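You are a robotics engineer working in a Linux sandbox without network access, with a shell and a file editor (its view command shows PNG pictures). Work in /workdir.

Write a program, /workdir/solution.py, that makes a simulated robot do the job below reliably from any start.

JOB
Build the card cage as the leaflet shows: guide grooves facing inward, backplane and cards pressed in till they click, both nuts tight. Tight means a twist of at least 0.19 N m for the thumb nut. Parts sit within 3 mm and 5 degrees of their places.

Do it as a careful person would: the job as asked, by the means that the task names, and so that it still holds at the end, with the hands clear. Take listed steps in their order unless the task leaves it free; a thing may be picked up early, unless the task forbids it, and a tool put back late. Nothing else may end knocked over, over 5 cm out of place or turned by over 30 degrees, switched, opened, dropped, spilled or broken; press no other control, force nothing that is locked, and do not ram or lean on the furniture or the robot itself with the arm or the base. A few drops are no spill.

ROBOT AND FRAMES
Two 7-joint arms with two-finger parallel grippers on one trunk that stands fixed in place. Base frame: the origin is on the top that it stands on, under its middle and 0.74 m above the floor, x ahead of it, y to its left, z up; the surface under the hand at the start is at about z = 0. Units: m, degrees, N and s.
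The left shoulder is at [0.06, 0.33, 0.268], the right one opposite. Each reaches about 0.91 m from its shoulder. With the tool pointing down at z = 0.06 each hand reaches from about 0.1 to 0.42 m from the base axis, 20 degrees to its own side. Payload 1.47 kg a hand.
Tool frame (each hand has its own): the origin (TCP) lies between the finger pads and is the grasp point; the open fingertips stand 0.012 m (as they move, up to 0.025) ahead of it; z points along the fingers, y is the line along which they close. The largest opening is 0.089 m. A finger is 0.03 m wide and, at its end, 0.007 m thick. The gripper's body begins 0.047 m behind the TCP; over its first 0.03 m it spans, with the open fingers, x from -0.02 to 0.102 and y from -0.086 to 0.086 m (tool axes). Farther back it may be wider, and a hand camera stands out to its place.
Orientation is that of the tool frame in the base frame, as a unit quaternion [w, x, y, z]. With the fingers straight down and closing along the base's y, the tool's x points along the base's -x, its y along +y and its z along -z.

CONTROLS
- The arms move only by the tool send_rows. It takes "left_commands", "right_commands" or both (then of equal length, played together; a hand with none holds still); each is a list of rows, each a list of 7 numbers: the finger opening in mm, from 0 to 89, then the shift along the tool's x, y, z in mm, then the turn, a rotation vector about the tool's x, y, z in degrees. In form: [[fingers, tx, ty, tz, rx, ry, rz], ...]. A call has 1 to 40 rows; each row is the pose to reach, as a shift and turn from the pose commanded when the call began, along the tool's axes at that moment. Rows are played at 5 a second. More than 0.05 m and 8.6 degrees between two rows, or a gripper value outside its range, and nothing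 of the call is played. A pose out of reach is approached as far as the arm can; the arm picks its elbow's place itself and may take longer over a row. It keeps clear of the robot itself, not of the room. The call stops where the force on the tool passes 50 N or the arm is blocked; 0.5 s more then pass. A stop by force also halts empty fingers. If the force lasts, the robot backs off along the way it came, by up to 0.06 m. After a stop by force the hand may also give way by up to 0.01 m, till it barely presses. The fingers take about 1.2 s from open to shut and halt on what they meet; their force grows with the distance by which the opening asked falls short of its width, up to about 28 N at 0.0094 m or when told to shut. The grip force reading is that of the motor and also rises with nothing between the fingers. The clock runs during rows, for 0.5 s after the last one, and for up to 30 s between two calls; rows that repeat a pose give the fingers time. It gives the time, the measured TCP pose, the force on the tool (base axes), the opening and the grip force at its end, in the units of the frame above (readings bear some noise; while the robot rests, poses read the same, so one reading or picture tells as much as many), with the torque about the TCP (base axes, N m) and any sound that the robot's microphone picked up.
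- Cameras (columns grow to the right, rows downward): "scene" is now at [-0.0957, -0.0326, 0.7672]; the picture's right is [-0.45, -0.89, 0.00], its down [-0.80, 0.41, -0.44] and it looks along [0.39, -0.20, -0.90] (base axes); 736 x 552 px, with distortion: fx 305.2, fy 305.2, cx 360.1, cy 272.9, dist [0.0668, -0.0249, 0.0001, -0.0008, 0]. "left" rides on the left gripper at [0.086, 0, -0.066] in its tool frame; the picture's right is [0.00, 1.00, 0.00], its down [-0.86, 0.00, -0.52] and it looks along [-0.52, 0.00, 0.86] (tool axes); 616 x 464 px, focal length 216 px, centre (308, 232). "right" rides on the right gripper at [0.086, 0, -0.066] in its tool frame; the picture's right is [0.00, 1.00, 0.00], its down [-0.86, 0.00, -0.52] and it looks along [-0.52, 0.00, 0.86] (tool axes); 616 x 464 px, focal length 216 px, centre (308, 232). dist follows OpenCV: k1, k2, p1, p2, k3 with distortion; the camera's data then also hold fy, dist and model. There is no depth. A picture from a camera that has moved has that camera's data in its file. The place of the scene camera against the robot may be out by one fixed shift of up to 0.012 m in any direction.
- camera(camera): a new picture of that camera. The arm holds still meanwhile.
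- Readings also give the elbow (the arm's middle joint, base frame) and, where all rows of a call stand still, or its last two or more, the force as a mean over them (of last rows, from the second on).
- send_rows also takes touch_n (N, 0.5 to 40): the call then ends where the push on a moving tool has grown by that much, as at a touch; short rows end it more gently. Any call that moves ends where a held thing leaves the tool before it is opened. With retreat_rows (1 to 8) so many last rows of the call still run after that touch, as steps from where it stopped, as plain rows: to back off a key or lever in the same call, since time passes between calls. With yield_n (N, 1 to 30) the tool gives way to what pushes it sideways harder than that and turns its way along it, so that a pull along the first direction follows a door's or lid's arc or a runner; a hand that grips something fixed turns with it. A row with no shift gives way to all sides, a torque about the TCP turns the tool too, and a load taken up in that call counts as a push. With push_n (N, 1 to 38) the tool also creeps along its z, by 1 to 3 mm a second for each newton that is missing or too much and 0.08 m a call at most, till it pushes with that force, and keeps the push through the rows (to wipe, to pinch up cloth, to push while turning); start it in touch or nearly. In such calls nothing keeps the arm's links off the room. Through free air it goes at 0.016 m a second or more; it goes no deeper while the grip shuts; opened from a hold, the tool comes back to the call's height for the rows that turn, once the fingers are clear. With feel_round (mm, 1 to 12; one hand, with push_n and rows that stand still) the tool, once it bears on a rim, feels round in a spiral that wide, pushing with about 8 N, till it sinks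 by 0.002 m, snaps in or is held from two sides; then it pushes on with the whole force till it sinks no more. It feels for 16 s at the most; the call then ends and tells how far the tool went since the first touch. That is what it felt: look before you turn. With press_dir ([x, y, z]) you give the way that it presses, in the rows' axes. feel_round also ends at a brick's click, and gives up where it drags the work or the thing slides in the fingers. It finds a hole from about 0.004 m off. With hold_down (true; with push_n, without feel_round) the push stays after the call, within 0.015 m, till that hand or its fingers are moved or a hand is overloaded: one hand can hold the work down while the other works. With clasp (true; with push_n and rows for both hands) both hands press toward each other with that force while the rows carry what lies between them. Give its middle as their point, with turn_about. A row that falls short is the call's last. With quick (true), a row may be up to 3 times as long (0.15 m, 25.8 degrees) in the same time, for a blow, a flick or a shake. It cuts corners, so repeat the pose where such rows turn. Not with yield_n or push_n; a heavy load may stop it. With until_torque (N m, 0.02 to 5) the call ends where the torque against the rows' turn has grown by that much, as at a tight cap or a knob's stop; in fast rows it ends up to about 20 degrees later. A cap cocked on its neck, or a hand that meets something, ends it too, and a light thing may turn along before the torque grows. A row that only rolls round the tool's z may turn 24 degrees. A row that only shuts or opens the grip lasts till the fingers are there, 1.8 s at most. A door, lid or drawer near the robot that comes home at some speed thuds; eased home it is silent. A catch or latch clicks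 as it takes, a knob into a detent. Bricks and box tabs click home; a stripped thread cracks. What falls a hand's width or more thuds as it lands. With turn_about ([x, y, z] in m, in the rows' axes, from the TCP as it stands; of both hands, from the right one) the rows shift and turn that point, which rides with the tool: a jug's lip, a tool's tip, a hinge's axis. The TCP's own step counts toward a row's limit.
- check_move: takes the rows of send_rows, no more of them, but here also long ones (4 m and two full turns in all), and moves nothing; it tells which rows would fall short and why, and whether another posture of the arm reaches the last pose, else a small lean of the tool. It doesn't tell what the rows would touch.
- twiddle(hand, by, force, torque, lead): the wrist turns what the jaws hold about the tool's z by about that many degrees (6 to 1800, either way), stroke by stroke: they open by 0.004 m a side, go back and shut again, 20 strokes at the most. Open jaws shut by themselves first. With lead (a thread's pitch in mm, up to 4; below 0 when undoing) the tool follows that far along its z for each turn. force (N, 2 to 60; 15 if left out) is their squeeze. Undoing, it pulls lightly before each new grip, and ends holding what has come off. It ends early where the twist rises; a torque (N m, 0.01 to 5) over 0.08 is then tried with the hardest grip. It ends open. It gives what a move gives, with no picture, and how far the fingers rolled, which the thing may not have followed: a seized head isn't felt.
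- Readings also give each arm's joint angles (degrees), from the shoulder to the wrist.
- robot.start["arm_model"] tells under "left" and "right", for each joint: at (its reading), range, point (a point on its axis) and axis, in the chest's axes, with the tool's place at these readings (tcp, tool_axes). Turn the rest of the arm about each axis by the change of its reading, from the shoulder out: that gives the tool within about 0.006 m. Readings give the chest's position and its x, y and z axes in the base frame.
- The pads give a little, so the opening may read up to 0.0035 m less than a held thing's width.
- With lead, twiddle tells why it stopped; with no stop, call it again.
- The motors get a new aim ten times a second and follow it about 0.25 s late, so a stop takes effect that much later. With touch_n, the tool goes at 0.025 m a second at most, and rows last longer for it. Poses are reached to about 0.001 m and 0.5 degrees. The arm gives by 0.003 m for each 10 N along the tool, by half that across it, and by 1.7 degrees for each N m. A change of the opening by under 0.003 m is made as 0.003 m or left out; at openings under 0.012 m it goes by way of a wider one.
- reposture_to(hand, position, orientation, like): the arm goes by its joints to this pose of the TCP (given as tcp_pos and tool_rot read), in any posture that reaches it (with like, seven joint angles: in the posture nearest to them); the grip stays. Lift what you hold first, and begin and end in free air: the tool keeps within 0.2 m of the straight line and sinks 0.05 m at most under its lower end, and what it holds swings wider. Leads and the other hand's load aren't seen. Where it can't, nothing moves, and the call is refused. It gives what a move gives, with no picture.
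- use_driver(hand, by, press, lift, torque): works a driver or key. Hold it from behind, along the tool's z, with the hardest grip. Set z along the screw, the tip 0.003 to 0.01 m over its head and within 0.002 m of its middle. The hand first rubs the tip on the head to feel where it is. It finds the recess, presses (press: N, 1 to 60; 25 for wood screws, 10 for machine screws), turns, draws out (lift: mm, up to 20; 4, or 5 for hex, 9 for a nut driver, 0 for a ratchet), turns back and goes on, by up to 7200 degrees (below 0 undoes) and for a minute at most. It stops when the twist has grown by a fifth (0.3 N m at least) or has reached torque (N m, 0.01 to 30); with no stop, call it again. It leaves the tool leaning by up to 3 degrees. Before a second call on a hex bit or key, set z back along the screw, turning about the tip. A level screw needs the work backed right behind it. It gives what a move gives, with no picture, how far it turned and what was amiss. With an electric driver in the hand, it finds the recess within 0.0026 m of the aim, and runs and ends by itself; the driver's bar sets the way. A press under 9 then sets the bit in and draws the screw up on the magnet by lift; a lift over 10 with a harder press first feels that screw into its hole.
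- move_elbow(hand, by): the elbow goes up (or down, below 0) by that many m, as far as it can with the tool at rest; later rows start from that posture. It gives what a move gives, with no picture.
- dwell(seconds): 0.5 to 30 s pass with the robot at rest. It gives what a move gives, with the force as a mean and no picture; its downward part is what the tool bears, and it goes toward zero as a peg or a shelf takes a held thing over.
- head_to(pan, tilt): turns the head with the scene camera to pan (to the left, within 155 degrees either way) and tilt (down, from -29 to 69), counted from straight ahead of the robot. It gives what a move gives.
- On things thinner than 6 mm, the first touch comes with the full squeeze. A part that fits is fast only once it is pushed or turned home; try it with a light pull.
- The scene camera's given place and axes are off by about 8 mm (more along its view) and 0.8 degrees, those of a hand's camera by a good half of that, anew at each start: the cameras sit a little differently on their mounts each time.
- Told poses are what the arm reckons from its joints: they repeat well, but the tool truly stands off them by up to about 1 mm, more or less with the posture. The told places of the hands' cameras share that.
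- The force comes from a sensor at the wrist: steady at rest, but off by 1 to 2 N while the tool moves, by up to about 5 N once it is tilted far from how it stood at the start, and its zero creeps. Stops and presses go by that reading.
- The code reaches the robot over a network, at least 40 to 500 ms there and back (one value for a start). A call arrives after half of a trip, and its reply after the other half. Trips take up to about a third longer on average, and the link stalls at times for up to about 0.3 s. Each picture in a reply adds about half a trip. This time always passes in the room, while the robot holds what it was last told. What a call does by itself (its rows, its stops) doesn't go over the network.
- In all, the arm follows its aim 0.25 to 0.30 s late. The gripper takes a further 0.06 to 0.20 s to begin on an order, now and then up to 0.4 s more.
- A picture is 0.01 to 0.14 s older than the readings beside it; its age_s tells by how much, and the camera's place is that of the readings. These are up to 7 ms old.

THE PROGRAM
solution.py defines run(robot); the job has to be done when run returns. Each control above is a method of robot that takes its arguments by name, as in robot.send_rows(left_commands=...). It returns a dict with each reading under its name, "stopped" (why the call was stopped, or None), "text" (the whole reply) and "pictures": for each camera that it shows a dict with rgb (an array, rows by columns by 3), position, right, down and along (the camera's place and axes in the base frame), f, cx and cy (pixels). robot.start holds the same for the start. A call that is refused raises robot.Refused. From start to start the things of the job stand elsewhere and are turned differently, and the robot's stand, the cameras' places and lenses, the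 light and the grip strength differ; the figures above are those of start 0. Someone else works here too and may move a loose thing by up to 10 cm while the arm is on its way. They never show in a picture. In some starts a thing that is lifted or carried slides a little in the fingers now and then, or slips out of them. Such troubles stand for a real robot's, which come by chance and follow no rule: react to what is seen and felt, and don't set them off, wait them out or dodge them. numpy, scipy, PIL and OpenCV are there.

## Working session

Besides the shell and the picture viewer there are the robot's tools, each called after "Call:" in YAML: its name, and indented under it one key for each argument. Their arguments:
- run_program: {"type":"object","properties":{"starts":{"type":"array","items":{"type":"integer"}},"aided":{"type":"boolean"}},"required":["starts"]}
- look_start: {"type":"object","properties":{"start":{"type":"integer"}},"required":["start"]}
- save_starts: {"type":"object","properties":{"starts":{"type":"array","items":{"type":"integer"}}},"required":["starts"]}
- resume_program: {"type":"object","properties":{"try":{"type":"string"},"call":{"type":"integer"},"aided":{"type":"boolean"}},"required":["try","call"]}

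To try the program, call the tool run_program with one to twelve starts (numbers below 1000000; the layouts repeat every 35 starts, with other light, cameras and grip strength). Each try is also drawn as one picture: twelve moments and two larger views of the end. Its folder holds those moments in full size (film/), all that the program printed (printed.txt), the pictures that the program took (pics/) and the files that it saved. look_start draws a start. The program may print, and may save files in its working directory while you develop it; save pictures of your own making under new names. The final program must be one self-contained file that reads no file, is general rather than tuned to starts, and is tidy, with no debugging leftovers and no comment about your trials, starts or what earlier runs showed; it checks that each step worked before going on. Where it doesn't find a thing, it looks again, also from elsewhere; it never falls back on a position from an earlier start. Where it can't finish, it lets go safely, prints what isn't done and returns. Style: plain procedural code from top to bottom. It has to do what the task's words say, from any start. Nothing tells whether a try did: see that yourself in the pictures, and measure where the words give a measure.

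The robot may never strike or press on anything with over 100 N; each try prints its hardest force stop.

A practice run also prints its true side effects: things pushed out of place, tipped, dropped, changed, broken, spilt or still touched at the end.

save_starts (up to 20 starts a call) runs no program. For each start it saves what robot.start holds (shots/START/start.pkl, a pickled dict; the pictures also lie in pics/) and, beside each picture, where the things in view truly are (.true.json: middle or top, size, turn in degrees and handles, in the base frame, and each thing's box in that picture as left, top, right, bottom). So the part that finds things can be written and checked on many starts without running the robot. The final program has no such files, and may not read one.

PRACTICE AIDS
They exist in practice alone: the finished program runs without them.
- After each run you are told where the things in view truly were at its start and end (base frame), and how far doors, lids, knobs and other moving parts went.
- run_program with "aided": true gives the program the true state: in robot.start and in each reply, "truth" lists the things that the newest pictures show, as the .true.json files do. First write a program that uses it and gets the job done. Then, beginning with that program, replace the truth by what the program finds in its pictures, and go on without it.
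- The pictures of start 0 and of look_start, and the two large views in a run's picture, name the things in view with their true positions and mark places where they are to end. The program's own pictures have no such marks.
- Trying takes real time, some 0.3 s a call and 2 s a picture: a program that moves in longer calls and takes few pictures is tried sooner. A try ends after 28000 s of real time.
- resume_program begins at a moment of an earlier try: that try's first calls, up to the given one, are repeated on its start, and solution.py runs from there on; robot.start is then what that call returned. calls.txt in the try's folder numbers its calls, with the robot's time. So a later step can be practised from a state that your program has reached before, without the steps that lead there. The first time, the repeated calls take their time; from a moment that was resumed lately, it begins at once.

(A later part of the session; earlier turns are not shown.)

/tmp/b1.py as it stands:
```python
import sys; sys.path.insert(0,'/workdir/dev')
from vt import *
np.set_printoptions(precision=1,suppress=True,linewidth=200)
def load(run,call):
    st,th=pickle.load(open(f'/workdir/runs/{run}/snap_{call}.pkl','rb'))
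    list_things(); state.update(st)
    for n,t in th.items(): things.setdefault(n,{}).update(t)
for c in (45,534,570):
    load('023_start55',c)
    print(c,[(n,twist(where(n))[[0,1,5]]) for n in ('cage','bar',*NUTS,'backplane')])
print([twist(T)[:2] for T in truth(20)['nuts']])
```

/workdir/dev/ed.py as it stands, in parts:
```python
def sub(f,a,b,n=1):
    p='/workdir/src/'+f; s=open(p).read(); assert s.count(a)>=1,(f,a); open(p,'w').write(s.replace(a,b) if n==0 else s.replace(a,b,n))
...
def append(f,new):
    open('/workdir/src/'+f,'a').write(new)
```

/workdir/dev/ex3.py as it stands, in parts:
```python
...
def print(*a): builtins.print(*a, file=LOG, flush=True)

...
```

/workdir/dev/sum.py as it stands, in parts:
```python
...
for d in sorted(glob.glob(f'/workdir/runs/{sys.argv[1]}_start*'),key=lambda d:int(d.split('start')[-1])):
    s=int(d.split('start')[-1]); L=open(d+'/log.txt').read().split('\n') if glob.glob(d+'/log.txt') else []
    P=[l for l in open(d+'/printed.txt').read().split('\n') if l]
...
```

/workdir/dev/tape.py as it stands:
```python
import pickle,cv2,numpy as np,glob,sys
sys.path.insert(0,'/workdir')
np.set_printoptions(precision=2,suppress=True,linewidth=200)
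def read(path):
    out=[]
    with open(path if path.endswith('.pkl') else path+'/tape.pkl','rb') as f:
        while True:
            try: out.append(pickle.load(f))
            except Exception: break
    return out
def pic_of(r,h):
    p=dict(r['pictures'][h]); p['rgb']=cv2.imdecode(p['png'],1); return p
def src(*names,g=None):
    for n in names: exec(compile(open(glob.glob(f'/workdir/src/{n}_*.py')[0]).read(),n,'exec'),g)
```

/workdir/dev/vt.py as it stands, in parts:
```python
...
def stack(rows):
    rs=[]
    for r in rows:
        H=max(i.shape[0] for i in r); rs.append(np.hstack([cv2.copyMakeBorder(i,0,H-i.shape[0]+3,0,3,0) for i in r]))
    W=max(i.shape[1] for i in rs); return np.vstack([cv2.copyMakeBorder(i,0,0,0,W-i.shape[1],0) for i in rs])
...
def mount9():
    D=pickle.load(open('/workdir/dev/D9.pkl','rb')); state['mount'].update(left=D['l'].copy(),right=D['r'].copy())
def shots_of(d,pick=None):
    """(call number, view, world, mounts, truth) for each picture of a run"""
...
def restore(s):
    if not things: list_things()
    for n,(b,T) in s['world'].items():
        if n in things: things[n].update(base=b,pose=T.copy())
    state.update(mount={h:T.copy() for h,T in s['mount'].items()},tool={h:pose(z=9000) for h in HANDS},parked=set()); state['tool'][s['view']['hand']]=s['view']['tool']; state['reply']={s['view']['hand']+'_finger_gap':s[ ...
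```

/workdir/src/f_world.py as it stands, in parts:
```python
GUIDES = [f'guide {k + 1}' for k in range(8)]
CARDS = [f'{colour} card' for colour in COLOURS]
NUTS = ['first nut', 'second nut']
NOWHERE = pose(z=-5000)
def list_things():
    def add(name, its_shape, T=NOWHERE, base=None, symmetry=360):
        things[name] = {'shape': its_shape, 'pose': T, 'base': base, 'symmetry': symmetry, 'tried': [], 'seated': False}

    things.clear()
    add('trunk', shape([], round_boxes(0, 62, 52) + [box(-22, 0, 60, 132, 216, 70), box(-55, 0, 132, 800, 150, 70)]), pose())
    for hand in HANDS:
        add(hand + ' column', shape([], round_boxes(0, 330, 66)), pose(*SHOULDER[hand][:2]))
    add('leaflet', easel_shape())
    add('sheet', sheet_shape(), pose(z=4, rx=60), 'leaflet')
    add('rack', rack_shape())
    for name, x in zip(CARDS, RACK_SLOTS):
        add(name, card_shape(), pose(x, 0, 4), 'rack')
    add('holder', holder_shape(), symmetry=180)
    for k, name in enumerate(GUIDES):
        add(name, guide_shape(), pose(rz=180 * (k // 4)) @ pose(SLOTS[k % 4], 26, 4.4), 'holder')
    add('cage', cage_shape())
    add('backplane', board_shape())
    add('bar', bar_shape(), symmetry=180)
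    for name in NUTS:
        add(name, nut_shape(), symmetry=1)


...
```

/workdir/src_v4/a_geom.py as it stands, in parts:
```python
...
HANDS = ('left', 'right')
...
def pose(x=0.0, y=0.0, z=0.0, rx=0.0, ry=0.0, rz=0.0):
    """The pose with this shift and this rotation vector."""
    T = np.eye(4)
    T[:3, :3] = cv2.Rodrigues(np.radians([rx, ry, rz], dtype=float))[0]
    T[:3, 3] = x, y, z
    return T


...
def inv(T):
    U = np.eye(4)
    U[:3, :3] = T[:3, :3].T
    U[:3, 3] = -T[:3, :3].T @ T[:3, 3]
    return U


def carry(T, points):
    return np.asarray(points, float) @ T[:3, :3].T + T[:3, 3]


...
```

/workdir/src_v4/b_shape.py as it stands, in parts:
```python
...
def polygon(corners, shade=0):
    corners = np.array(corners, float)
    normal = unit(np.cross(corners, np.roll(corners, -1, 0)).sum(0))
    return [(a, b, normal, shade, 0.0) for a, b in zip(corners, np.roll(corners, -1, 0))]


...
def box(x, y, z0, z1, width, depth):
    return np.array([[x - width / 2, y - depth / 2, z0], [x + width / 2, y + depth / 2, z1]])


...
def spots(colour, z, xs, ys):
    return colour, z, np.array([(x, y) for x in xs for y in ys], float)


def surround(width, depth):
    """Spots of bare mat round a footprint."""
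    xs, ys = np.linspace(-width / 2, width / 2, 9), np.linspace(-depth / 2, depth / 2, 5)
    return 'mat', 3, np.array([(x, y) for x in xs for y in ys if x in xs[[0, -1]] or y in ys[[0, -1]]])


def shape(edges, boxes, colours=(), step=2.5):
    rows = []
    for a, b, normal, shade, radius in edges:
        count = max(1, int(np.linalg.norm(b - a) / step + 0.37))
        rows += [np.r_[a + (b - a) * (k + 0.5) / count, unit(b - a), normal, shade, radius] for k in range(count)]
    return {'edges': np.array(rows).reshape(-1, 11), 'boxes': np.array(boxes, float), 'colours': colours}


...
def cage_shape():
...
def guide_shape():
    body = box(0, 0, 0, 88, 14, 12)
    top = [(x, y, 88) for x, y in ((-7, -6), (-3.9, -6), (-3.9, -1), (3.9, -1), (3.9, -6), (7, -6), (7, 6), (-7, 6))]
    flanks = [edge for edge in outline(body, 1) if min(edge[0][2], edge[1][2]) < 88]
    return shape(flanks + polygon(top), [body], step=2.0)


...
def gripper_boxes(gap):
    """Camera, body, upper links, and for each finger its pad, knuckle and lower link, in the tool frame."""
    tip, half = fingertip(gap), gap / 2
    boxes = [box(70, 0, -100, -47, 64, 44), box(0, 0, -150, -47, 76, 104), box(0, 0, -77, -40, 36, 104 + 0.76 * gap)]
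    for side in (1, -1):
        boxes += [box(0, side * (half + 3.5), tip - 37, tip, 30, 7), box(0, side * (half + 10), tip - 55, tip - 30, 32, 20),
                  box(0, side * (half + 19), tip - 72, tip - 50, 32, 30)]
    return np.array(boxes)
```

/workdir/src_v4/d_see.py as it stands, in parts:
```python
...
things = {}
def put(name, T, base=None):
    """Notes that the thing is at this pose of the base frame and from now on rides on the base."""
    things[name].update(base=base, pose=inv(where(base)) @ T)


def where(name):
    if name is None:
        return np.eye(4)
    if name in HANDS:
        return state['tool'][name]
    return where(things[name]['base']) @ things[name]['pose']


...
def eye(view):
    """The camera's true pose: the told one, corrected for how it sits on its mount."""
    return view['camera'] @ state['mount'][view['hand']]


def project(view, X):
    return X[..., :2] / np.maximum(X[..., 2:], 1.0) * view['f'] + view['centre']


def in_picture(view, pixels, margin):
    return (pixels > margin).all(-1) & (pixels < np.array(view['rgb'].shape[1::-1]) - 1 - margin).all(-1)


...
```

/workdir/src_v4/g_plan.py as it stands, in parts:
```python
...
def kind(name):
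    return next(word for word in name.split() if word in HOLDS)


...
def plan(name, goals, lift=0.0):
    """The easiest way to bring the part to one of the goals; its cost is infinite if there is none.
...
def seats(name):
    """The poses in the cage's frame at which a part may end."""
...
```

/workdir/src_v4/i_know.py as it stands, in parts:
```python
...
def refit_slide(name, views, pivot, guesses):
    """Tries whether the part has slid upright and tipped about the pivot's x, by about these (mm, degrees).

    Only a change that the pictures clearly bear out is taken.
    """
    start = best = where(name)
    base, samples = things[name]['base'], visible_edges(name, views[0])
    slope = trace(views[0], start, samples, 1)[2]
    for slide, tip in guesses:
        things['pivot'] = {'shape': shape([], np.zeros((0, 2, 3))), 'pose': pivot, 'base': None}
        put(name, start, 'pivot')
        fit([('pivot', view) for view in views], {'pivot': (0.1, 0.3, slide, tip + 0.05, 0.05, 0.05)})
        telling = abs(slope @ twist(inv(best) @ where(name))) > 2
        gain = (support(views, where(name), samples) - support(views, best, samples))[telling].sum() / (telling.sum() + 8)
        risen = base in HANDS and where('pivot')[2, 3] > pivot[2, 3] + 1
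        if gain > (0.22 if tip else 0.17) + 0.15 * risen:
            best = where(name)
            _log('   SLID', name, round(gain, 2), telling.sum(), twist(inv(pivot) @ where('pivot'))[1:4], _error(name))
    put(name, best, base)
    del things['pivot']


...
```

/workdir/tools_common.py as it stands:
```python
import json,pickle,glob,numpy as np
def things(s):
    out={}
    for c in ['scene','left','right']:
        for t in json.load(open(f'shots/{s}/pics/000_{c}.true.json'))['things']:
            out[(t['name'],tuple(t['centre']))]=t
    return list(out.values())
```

Call:
run_program:
  starts: [1,7,12,23]
  aided: true

```text
start 1: the program ran to its end; ended at 125 s after 56 calls; force stops 0; side effects: none; picture: runs/025_start1/film.png
truly, at the start (base frame, m): cage chassis middle [0.308, 0.248, 0.064], turned -6.0 degrees; card guide middle [0.349, 0.555, 0.048], turned 90.0 degrees; card guide middle [0.349, 0.515, 0.048], turned 90.0 degrees; card guide middle [0.349, 0.475, 0.048], turned 90.0 degrees; card guide middle [0.349, 0.435, 0.048], turned 90.0 degrees; card guide middle [0.401, 0.555, 0.048], turned -90.0 degrees; card guide middle [0.401, 0.515, 0.048], turned -90.0 degrees; card guide middle [0.401, 0.475, 0.048], turned -90.0 degrees; card guide middle [0.401, 0.435, 0.048], turned -90.0 degrees; hold-down bar middle [0.289, -0.246, 0.006], turned 179.0 degrees; backplane middle [0.17, 0.558, 0.008], turned -130.0 degrees; red card middle [0.345, -0.022, 0.053], turned -90.0 degrees; green card middle [0.345, 0.066, 0.053], turned -90.0 degrees; blue card middle [0.345, -0.066, 0.053], turned -90.0 degrees; yellow card middle [0.345, 0.022, 0.053], turned -90.0 degrees; thumb nut middle [0.111, 0.012,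 0.007], turned 95.0 degrees
truly, at the end (base frame, m): cage chassis middle [0.308, 0.248, 0.064], turned -6.0 degrees; card guide middle [0.349, 0.555, 0.048], turned 90.0 degrees; card guide middle [0.349, 0.515, 0.048], turned 90.0 degrees; card guide middle [0.349, 0.475, 0.048], turned 90.0 degrees; card guide middle [0.229, 0.007, 0.007], turned -79.0 degrees; card guide middle [0.401, 0.555, 0.048], turned -90.0 degrees; card guide middle [0.401, 0.515, 0.048], turned -90.0 degrees; card guide middle [0.401, 0.475, 0.048], turned -90.0 degrees; card guide middle [0.401, 0.435, 0.048], turned -90.0 degrees; hold-down bar middle [0.289, -0.246, 0.006], turned 179.0 degrees; backplane middle [0.17, 0.558, 0.008], turned -130.0 degrees; red card middle [0.345, -0.022, 0.053], turned -90.0 degrees; green card middle [0.345, 0.066, 0.053], turned -90.0 degrees; blue card middle [0.345, -0.066, 0.053], turned -90.0 degrees; yellow card middle [0.345, 0.022, 0.053], turned -90.0 degrees; thumb nut middle [0.111, 0.012, 0.007], turned 95.0 degrees

start 7: the program ran to its end; ended at 200 s after 102 calls; force stops 0; side effects: none; picture: runs/025_start7/film.png
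truly, at the start (base frame, m): cage chassis middle [0.327, 0.171, 0.064], turned 4.0 degrees; card guide middle [0.349, 0.505, 0.048], turned 90.0 degrees; card guide middle [0.349, 0.465, 0.048], turned 90.0 degrees; card guide middle [0.349, 0.425, 0.048], turned 90.0 degrees; card guide middle [0.349, 0.385, 0.048], turned 90.0 degrees; card guide middle [0.401, 0.505, 0.048], turned -90.0 degrees; card guide middle [0.401, 0.465, 0.048], turned -90.0 degrees; card guide middle [0.401, 0.425, 0.048], turned -90.0 degrees; card guide middle [0.401, 0.385, 0.048], turned -90.0 degrees; hold-down bar middle [0.092, 0.096, 0.006], turned -84.0 degrees; backplane middle [0.22, 0.499, 0.008], turned 5.0 degrees; red card middle [0.345, -0.072, 0.053], turned -90.0 degrees; green card middle [0.345, 0.016, 0.053], turned -90.0 degrees; blue card middle [0.345, -0.116, 0.053], turned -90.0 degrees; yellow card middle [0.345, -0.028, 0.053], turned -90.0 degrees; thumb nut middle [0.264, -0.198, 0.007], turned -22.0 degrees
truly, at the end (base frame, m): cage chassis middle [0.327, 0.171, 0.064], turned 4.0 degrees; card guide middle [0.349, 0.505, 0.048], turned 90.0 degrees; card guide middle [0.349, 0.465, 0.048], turned 90.0 degrees; card guide middle [0.492, 0.568, 0.007], turned -152.0 degrees; card guide middle [0.242, 0.632, 0.044], turned 144.0 degrees; card guide middle [0.401, 0.505, 0.048], turned -90.0 degrees; card guide middle [0.401, 0.465, 0.048], turned -90.0 degrees; card guide middle [0.401, 0.425, 0.048], turned -90.0 degrees; card guide middle [0.401, 0.385, 0.048], turned -90.0 degrees; hold-down bar middle [0.092, 0.096, 0.006], turned -84.0 degrees; backplane middle [0.22, 0.499, 0.008], turned 5.0 degrees; red card middle [0.157, -0.043, 0.007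], turned 3.0 degrees; green card middle [0.345, 0.016, 0.053], turned -90.0 degrees; blue card middle [0.345, -0.116, 0.053], turned -90.0 degrees; yellow card middle [0.345, -0.028, 0.053], turned -90.0 degrees; thumb nut middle [0.264, -0.198, 0.007], turned -22.0 degrees

start 12: the program ran to its end; ended at 160 s after 83 calls; force stops 0; side effects: none; picture: runs/025_start12/film.png
truly, at the start (base frame, m): cage chassis middle [0.266, -0.124, 0.064], turned -17.0 degrees; card guide middle [0.349, 0.155, 0.048], turned 90.0 degrees; card guide middle [0.349, 0.115, 0.048], turned 90.0 degrees; card guide middle [0.349, 0.075, 0.048], turned 90.0 degrees; card guide middle [0.349, 0.035, 0.048], turned 90.0 degrees; card guide middle [0.401, 0.155, 0.048], turned -90.0 degrees; card guide middle [0.401, 0.115, 0.048], turned -90.0 degrees; card guide middle [0.401, 0.075, 0.048], turned -90.0 degrees; card guide middle [0.401, 0.035, 0.048], turned -90.0 degrees; hold-down bar middle [0.55, -0.584, 0.006], turned 72.0 degrees; backplane middle [0.173, 0.103, 0.008], turned 119.0 degrees; red card middle [0.345, -0.422, 0.053], turned -90.0 degrees; green card middle [0.345, -0.334, 0.053], turned -90.0 degrees; blue card middle [0.345, -0.466, 0.053], turned -90.0 degrees; yellow card middle [0.345, -0.378, 0.053], turned -90.0 degrees; thumb nut middle [0.199, -0.318, 0.007], turned 41.0 degrees
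truly, at the end (base frame, m): cage chassis middle [0.266, -0.124, 0.064], turned -17.0 degrees; card guide middle [0.349, 0.155, 0.048], turned 90.0 degrees; card guide middle [0.349, 0.115, 0.048], turned 90.0 degrees; card guide middle [0.349, 0.075, 0.048], turned 90.0 degrees; card guide middle [0.381, 0.433, 0.044], turned 95.0 degrees; card guide middle [0.401, 0.155, 0.048], turned -90.0 degrees; card guide middle [0.401, 0.115, 0.048], turned -90.0 degrees; card guide middle [0.401, 0.075, 0.048], turned -90.0 degrees; card guide middle [0.401, 0.035, 0.048], turned -90.0 degrees; hold-down bar middle [0.55, -0.584, 0.006], turned 72.0 degrees; backplane middle [0.173, 0.103, 0.008], turned 119.0 degrees; red card middle [0.185, -0.678, 0.009], turned -152.0 degrees; green card middle [0.345, -0.334, 0.053], turned -90.0 degrees; blue card middle [0.345, -0.466, 0.053], turned -90.0 degrees; yellow card middle [0.345, -0.378, 0.053], turned -90.0 degrees; thumb nut middle [0.199, -0.318, 0.007], turned 41.0 degrees

start 23: the program ran to its end; ended at 378 s after 190 calls; force stops 0; side effects: none; picture: runs/025_start23/film.png
truly, at the start (base frame, m): cage chassis middle [0.339, 0.024, 0.064], turned 16.0 degrees; card guide middle [0.349, 0.355, 0.048], turned 90.0 degrees; card guide middle [0.349, 0.315, 0.048], turned 90.0 degrees; card guide middle [0.349, 0.275, 0.048], turned 90.0 degrees; card guide middle [0.349, 0.235, 0.048], turned 90.0 degrees; card guide middle [0.401, 0.355, 0.048], turned -90.0 degrees; card guide middle [0.401, 0.315, 0.048], turned -90.0 degrees; card guide middle [0.401, 0.275, 0.048], turned -90.0 degrees; card guide middle [0.401, 0.235, 0.048], turned -90.0 degrees; hold-down bar middle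 [0.215, -0.234, 0.006], turned -85.0 degrees; backplane middle [0.077, 0.173, 0.008], turned -158.0 degrees; red card middle [0.345, -0.222, 0.053], turned -90.0 degrees; green card middle [0.345, -0.134, 0.053], turned -90.0 degrees; blue card middle [0.345, -0.266, 0.053], turned -90.0 degrees; yellow card middle [0.345, -0.178, 0.053], turned -90.0 degrees; thumb nut middle [0.504, -0.356, 0.007], turned 167.0 degrees
truly, at the end (base frame, m): cage chassis middle [0.339, 0.024, 0.064], turned 16.0 degrees; card guide middle [0.349, 0.355, 0.048], turned 90.0 degrees; card guide middle [0.516, 0.347, 0.044], turned 80.0 degrees; card guide middle [0.401, 0.355, 0.048], turned -90.0 degrees; card guide middle [0.401, 0.315, 0.048], turned -90.0 degrees; card guide middle [0.401, 0.275, 0.048], turned -90.0 degrees; card guide middle [0.401, 0.235, 0.048], turned -90.0 degrees; hold-down bar middle [0.215, -0.234, 0.006], turned -85.0 degrees; backplane middle [0.077, 0.173, 0.008], turned -158.0 degrees; red card middle [0.29, -0.612, 0.009], turned -140.0 degrees; green card middle [0.345, -0.134, 0.053], turned -90.0 degrees; blue card middle [0.493, 0.569, 0.009], turned 114.0 degrees; yellow card middle [0.345, -0.178, 0.053], turned -90.0 degrees; thumb nut middle [0.504, -0.356, 0.007], turned 167.0 degrees; thumb nut middle [0.416, -0.386, 0.007], turned 85.0 degrees; spacers box middle [0.69, 0.65, 0.035], turned -94.0 degrees
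```

```bash
cd /workdir && grep -h -A3 -E 'DROPPED|TROUBLE|   T ' runs/025_start*/log.txt | grep -E 'DROPPED|TROUBLE|   T ' | sed -e "s/'handles.*//" | cut -c1-230; cat > /tmp/b6.py <<'E'
import sys; sys.path.insert(0,'/workdir/dev')
from vt import *
import re
rows=[]; DATA=[]
for d in sorted(glob.glob('runs/025_start*')):
    L=open(d+'/log.txt').read().split('\n'); S={s['n']:s for s in shots_of(d)}
    for i,l in enumerate(L):
        if l.startswith('DROPPED'):
            name=l[8:l.index('[')-1]; xy=np.array(l[l.index('[')+1:-1].split(),float)
            ns=[int(re.match(r'  \[(\d+)',x)[1]) for x in L[i:i+40] if ' camera ' in x][:6]
            V=[S[n] for n in ns]; tr=V[-1]['truth']; tr=tr['things'] if isinstance(tr,dict) else tr
            lab={'guide':'card guide','nut':'thumb nut'}.get(kind(name),name)
            t=min([t for t in tr if t['name']==lab],key=lambda t:np.linalg.norm(np.array(t['centre'][:2])*1000-xy))
            DATA.append(dict(run=d,name=name,xy=xy,shots=V,truth=t)); row=[]
            for s in V[3:]:
                restore(s); v=s['view']; c=project(v,carry(inv(eye(v)),np.array(t['centre'])*1000))
                im=cv2.getRectSubPix(v['rgb'][:,:,::-1].copy(),(110,110),tuple(map(float,c))); row.append(cv2.resize(im,None,fx=2,fy=2,interpolation=cv2.INTER_CUBIC))
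            rows.append(row)
pickle.dump([{**x,'shots':[{**s,'view':{k:v for k,v in s['view'].items() if k not in('slopes','tones')}} for s in x['shots']]} for x in DATA],open('dev/drops.pkl','wb'))
rows=[rows[i]+(rows[i+1] if i+1<len(rows) else []) for i in range(0,len(rows),2)]
cv2.imwrite('/tmp/o.png',stack(rows))
E
python3 /tmp/b6.py
```

```text
DROPPED guide 1 [200. -20.]
   T {'name': 'card guide', 'centre': [0.229, 0.007, 0.007], 'size': [0.014, 0.012, 0.088], 'yaw': -79.0, 'tilt': 90, 'foot_top_z': [0.0, 0.014]}
   T {'name': 'thumb nut', 'centre': [0.111, 0.012, 0.007], 'size': [0.025, 0.025, 0.014], 'yaw': 95.0, 'tilt': 0, 'foot_top_z': [0.0, 0.014]}
   T {'name': 'thumb nut', 'centre': [0.178, 0.078, 0.007], 'size': [0.025, 0.025, 0.014], 'yaw': -12.0, 'tilt': 0, 'foot_top_z': [0.0, 0.014]}
DROPPED guide 1 [400. 420.]
   T {'name': 'card guide', 'centre': [0.381, 0.433, 0.044], 'size': [0.014, 0.012, 0.088], 'yaw': 95.0, 'tilt': 0, 'foot_top_z': [0.0, 0.088]}
DROPPED red card [ 240. -620.]
   T {'name': 'red card', 'centre': [0.185, -0.678, 0.009], 'size': [0.02, 0.108, 0.097], 'yaw': -152.0, 'tilt': 88, 'foot_top_z': [-0.003, 0.021]}
DROPPED guide 1 [340. 540.]
   T {'name': 'card guide', 'centre': [0.298, 0.605, 0.007], 'size': [0.014, 0.012, 0.088], 'yaw': 13.0, 'tilt': 90, 'foot_top_z': [0.0, 0.014]}
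DROPPED red card [ 340. -540.]
   T {'name': 'red card', 'centre': [0.29, -0.612, 0.009], 'size': [0.02, 0.108, 0.097], 'yaw': -140.0, 'tilt': 88, 'foot_top_z': [-0.003, 0.021]}
DROPPED guide 2 [200. 620.]
   T {'name': 'card guide', 'centre': [0.21, 0.657, 0.007], 'size': [0.014, 0.012, 0.088], 'yaw': 46.0, 'tilt': 90, 'foot_top_z': [0.0, 0.014]}
   T {'name': 'card guide', 'centre': [0.298, 0.605, 0.007], 'size': [0.014, 0.012, 0.088], 'yaw': 13.0, 'tilt': 90, 'foot_top_z': [0.0, 0.014]}
DROPPED first nut [ 400. -400.]
   T {'name': 'thumb nut', 'centre': [0.504, -0.356, 0.007], 'size': [0.025, 0.025, 0.014], 'yaw': 167.0, 'tilt': 0, 'foot_top_z': [0.0, 0.014]}
DROPPED guide 3 [500. 320.]
   T {'name': 'card guide', 'centre': [0.516, 0.347, 0.044], 'size': [0.014, 0.012, 0.088], 'yaw': 80.0, 'tilt': 0, 'foot_top_z': [0.0, 0.088]}
   T {'name': 'card guide', 'centre': [0.401, 0.355, 0.048], 'size': [0.014, 0.012, 0.088], 'yaw': -90.0, 'tilt': 0, 'foot_top_z': [0.004, 0.092]}
   T {'name': 'card guide', 'centre': [0.401, 0.315, 0.048], 'size': [0.014, 0.012, 0.088], 'yaw': -90.0, 'tilt': 0, 'foot_top_z': [0.004, 0.092]}
   T {'name': 'card guide', 'centre': [0.401, 0.275, 0.048], 'size': [0.014, 0.012, 0.088], 'yaw': -90.0, 'tilt': 0, 'foot_top_z': [0.004, 0.092]}
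DROPPED blue card [480. 480.]
   T {'name': 'blue card', 'centre': [0.493, 0.569, 0.009], 'size': [0.02, 0.108, 0.097], 'yaw': 114.0, 'tilt': 88, 'foot_top_z': [-0.003, 0.021]}
DROPPED guide 1 [260. 620.]
   T {'name': 'card guide', 'centre': [0.242, 0.632, 0.044], 'size': [0.014, 0.012, 0.088], 'yaw': 144.0, 'tilt': 1, 'foot_top_z': [0.0, 0.088]}
   T {'name': 'backplane', 'centre': [0.22, 0.499, 0.008], 'size': [0.184, 0.078, 0.015], 'yaw': 5.0, 'tilt': 0, 'foot_top_z': [0.0, 0.015]}
DROPPED red card [200.   0.]
   T {'name': 'red card', 'centre': [0.157, -0.043, 0.007], 'size': [0.02, 0.108, 0.097], 'yaw': 3.0, 'tilt': 83, 'foot_top_z': [-0.009, 0.022]}
DROPPED guide 2 [420. 620.]
   T {'name': 'card guide', 'centre': [0.492, 0.568, 0.007], 'size': [0.014, 0.012, 0.088], 'yaw': -152.0, 'tilt': 90, 'foot_top_z': [0.0, 0.014]}
   T {'name': 'card guide', 'centre': [0.401, 0.505, 0.048], 'size': [0.014, 0.012, 0.088], 'yaw': -90.0, 'tilt': 0, 'foot_top_z': [0.004, 0.092]}
```

View /tmp/o.png

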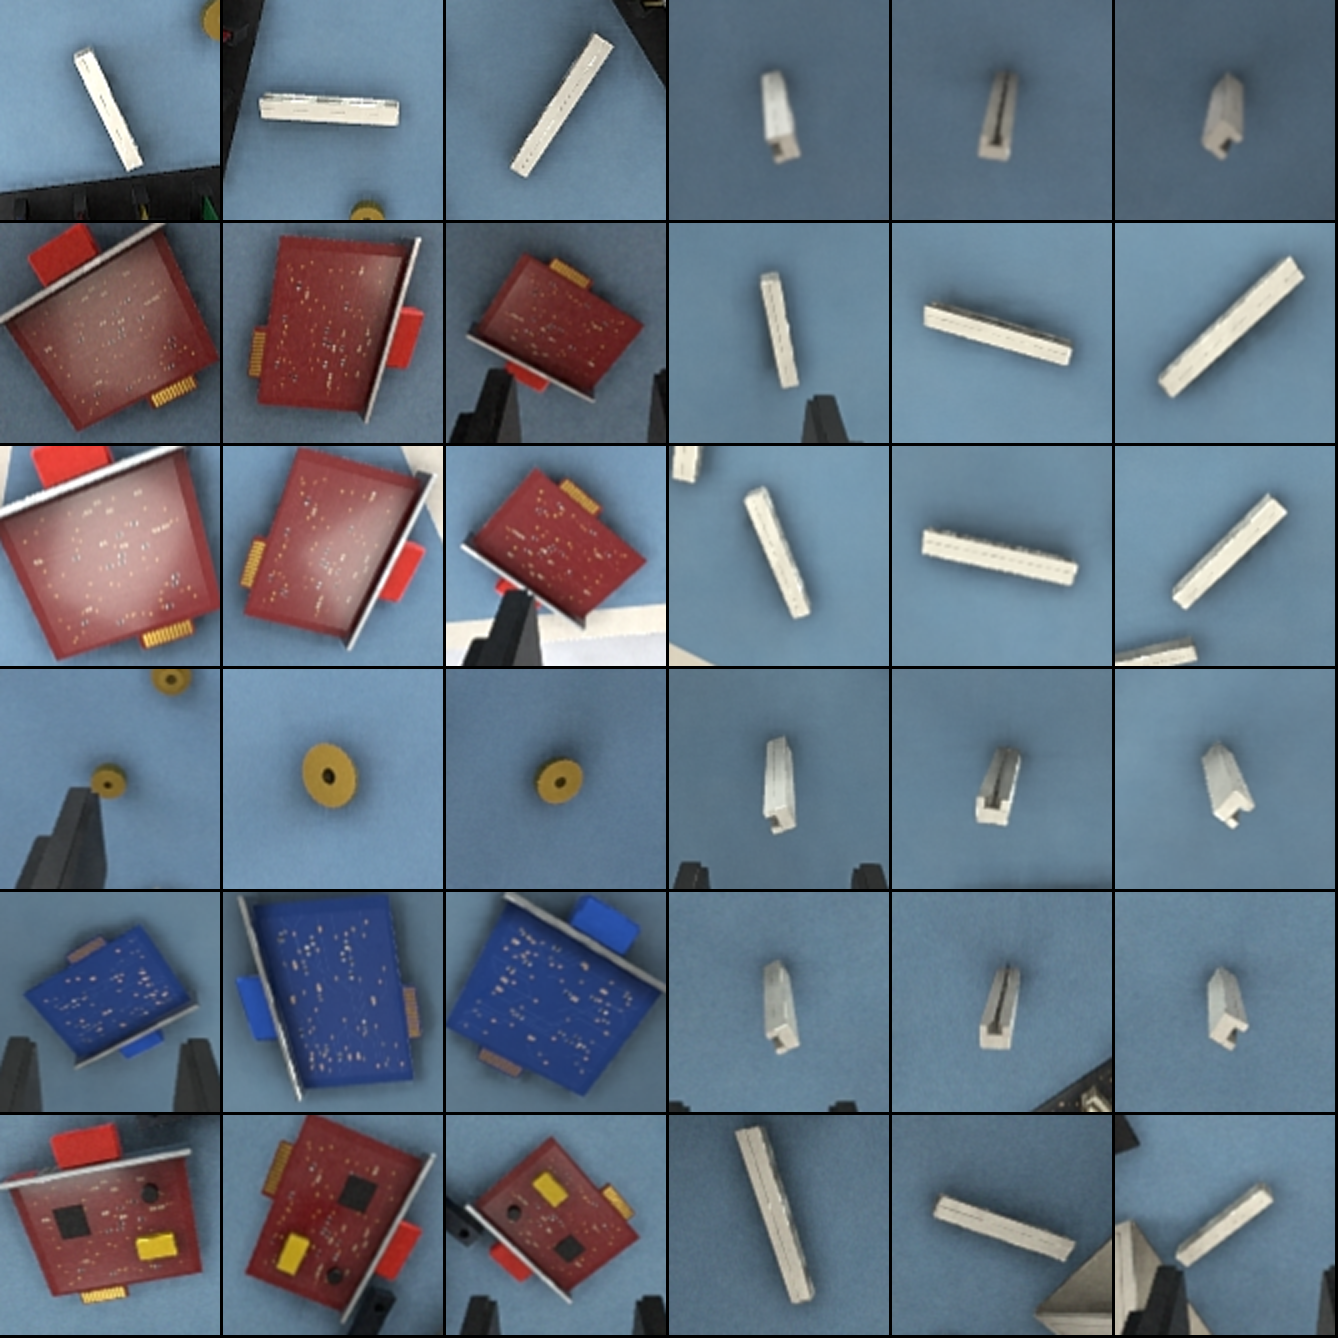

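```bash
cd /workdir && cat > /tmp/b7.py <<'E'
import sys; sys.path.insert(0,'/workdir/dev')
from vt import *
S=shots_of('runs/022_start39',lambda k,r:50<k<200)
best=[]
for s in S:
    restore(s); v=s['view']
    for g in GUIDES:
        if things[g]['base'] in HANDS: continue
        T=where(g); e=carry(inv(T),eye(v)[:3,3]); d=e-(0,-6,80); px=project(v,carry(inv(eye(v))@T,[(0,-6,88),(0,-6,40)]))
        if in_picture(v,px,10).all() and d[1]<0 and carry(inv(eye(v))@T,(0,0,80))[2]>20: best.append((-d[1]/np.linalg.norm(d)**2,s['n'],g))
best.sort(reverse=True); row=[]
for sc,n,g in best[:5]:
    s=[x for x in S if x['n']==n][0]; restore(s); v=s['view']; U=inv(eye(v))@where(g); k=10
    xs,zs=np.meshgrid(np.arange(-11*k,11*k)/k,np.arange(96*k,20*k,-1)/k)
    px=project(v,carry(U,np.dstack([xs,xs*0-6,zs]))).astype(np.float32)
    im=cv2.remap(v['rgb'][:,:,::-1].copy(),px,None,cv2.INTER_CUBIC)
    for z in range(88,20,-10): cv2.line(im,(0,(96-z)*k),(20,(96-z)*k),(0,0,255)); cv2.putText(im,str(z),(0,(96-z)*k-2),0,.4,(0,0,255))
    row.append(im); print(sc,n,g)
cv2.imwrite('/tmp/o.png',stack([row]))
E
python3 /tmp/b7.py
```

```text
0.003834546553312104 85 guide 1
0.0038059388169537677 150 guide 4
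0.0038029701122284463 72 guide 1
0.0038022676569841635 108 guide 3
0.0038014412817006966 120 guide 3
```

View /tmp/o.png

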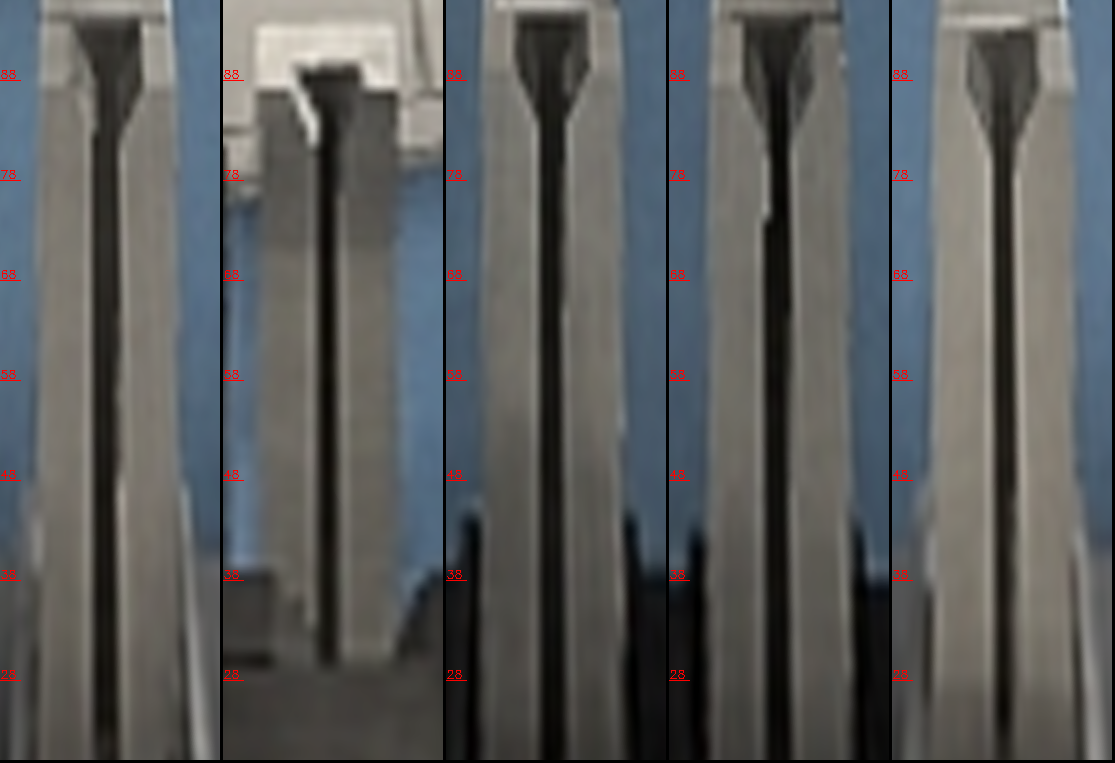

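```bash
cd /workdir && cat dev/ed.py && python3 - <<'E'
import sys; sys.path.insert(0,'dev')
from ed import *
# --- shapes
sub('b_shape.py',"""    return shape(flanks + polygon(top), [body], step=2.0)
""","""    return shape(flanks + polygon(top), [body], [spots('white', 86, (-3, 3), (-3, 3)), spots('white', 45, (0,), (0,)),
                                                 surround(50, 50)], step=2.0)
""")
sub('b_shape.py',"""    boxes = [box(70, 0, -100, -47, 64, 44), box(0, 0, -150, -47, 76, 104), box(0, 0, -77, -40, 36, 104 + 0.76 * gap)]""",
"""    boxes = [box(70, 0, -100, -47, 64, 44), box(0, 0, -280, -47, 76, 104), box(0, 0, -77, -40, 36, 104 + 0.76 * gap)]""")
sub('f_world.py',"""    add('cage', cage_shape())
""","""    add('spot', shape([], []))
    add('cage', cage_shape())
""")
sub('b_shape.py',"""'boxes': np.array(boxes, float), 'colours'""","""'boxes': np.reshape(boxes, (-1, 2, 3)), 'colours'""")
sub('i_know.py',"shape([], np.zeros((0, 2, 3)))","shape([], [])")
E
cat > /tmp/b8.py <<'E'
exec(open('/tmp/b1.py').read().split('for c in')[0])
load('023_start55',570)
for x in (120,124,127,130,134):
    out=[]
    for y in (-9,-5,-1):
        put('second nut',pose(x,y)); w=plan('second nut',[where('cage')@T for T in seats('second nut')],3); out.append(round(w['cost'],0))
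    print(x,out)
E
python3 /tmp/b8.py; python3 dev/t_plan.py $(seq 0 17) > /tmp/p1.txt & cd /workdir; python3 dev/t_plan.py $(seq 18 34) > /tmp/p2.txt; wait; cat /tmp/p1.txt /tmp/p2.txt
```

```text
def sub(f,a,b,n=1):
    p='/workdir/src/'+f; s=open(p).read(); assert s.count(a)>=1,(f,a); open(p,'w').write(s.replace(a,b) if n==0 else s.replace(a,b,n))
def between(f,a,b,new):
    p='/workdir/src/'+f; s=open(p).read(); i=s.index(a); j=s.index(b,i) if b else len(s); open(p,'w').write(s[:i]+new+s[j:])
def append(f,new):
    open('/workdir/src/'+f,'a').write(new)
120 [inf, inf, inf]
124 [inf, inf, inf]
127 [inf, inf, inf]
130 [inf, inf, inf]
134 [inf, inf, inf]
0 ba:l gu:l l l l r r l-10[27] ry+10[45] ca:r r r r ba:r nu:T12r+10[29] T3r 2s
1 ba:l gu:l l l l l l l l ca:l l l l ba:l nu:T14l-55[77] 1s
2 ba:R(l>220,0)r+10[34] gu:ry+20[54] r+20[37] r+20[38] r-55[108] r r r r ca:r r r r ba:r@-40[37] nu:T11r T14r 4s
3 ba:l gu:l l l l l l l l ca:r r r r ba:r+10 nu:T3r 1s
4 ba:r+20[32] gu:l l l l l l l l ca:l l l l ba:l@-40 nu:T3l-10 1s
5 ba:l gu:ly+20[60] l+10 l+10 l l l l l ca:l l l l ba:l nu:T11l 1s
6 ba:l-10[27] gu:r r r r r r r r ca:r r r r ba:r nu:T4r 1s
7 ba:l gu:l l l l l l l l ca:l l l l ba:r nu:T4r 1s
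8 ba:l gu:l r r r r r r r ca:r r r r ba:r nu:T4r-20[46] T3r 2s
9 ba:l gu:l l l l l l l l ca:l l l l ba:l@-41+10[33] nu:T3l 2s
10 ba:l-30[61] gu:l l l l l l l l ca:r r r r ba:r+30[57] nu:T10l 1s
11 ba:l+10 gu:l l l l ly l l l ca:r r r r ba:r+30[53] nu:T3r 1s
12 ba:l gu:l l l l l l l l ca:r r r r ba:r nu:T3r+20[34] 1s
13 ba:l+30[50] gu:l l l ly+10[37] l l l l ca:l l l l ba:l nu:T3l T14l+10[32] 2s
14 SHIFT left [29. 16.  0.] ba:l+10 gu:l l l l l l l l+10[28] ca:l l l l ba:l nu:T14l T3l 2s
15 ba:l+20[67] gu:l l l l l+10[31] l-10[26] l l ca:l l l l ba:l@-85+20[67] nu:T3l+20 T9l+10 3s
16 SHIFT left [ 6. 23.  0.] ba:l gu:l l l ly+10[27] l l l l ca:r r r r ba:r nu:T3r 2s
17 SHIFT left [17. -5.  0.] ba:l gu:l l l l l l l l ca:r r r r ba:l+20[45] nu:T14l+10[25] T3l 2s
18 ba:l+10[33] gu:l l l l l l l l ca:l l l l ba:l@-40[26] nu:T3l 1s
19 SHIFT left [28. 28.  0.] ba:r gu:l l l l r r r r ca:r r r r ba:r nu:T14r+10[31] 2s
20 ba:l gu:l l l l l l l l ca:l l r r ba:r-10 nu:T3r+10 1s
21 ba:l+10[30] gu:l l l l l l l l ca:l l l l ba:l nu:T6l+10 1s
22 ba:l-30[55] gu:l l l l l l l l ca:l l l l ba:l nu:T3l 1s
23 ba:l-10[32] gu:l l l l l l l l ca:r r r r ba:l@40[29] nu:T3r T3r+20[35] 2s
24 SHIFT left [9. 0. 0.] ba:l gu:l l l l l l l l ca:l l l l ba:l nu:T14l 1s
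25 ba:l+20[35] gu:l l l l l l l l ca:r r r r ba:r+10 nu:T4r 1s
26 SHIFT left [23.  6.  0.] ba:l gu:ly+10[33] l l l r r r r ca:r r r r ba:r nu:T14r 1s
27 ba:l gu:l l l l l l l l ca:l l l l ba:l+30[43] nu:T3l 1s
28 ba:l+10[52] gu:l l l l l+10[27] l l l ca:l l l l ba:l nu:T3l 1s
29 ba:l+10[32] gu:l l l l l l l l ca:l l l l ba:r@-82[87] nu:T3l 2s
30 ba:l+10[34] gu:r r r r r r r r ca:r r r r ba:r nu:T3r T3r 2s
31 ba:r+20[43] gu:r r r r r r r r ca:r r r r ba:r nu:T3r T3r-20[42] 2s
32 ba:l gu:l l l l l l l l ca:l l l l ba:l nu:T3l 1s
33 ba:l gu:l l l l l l l l ca:l l l l ba:l+30[32] nu:T3r+10 2s
34 ba:l gu:l-10 l l l l l l ry+10[39] ca:r r r r ba:r nu:T15r 1s
```

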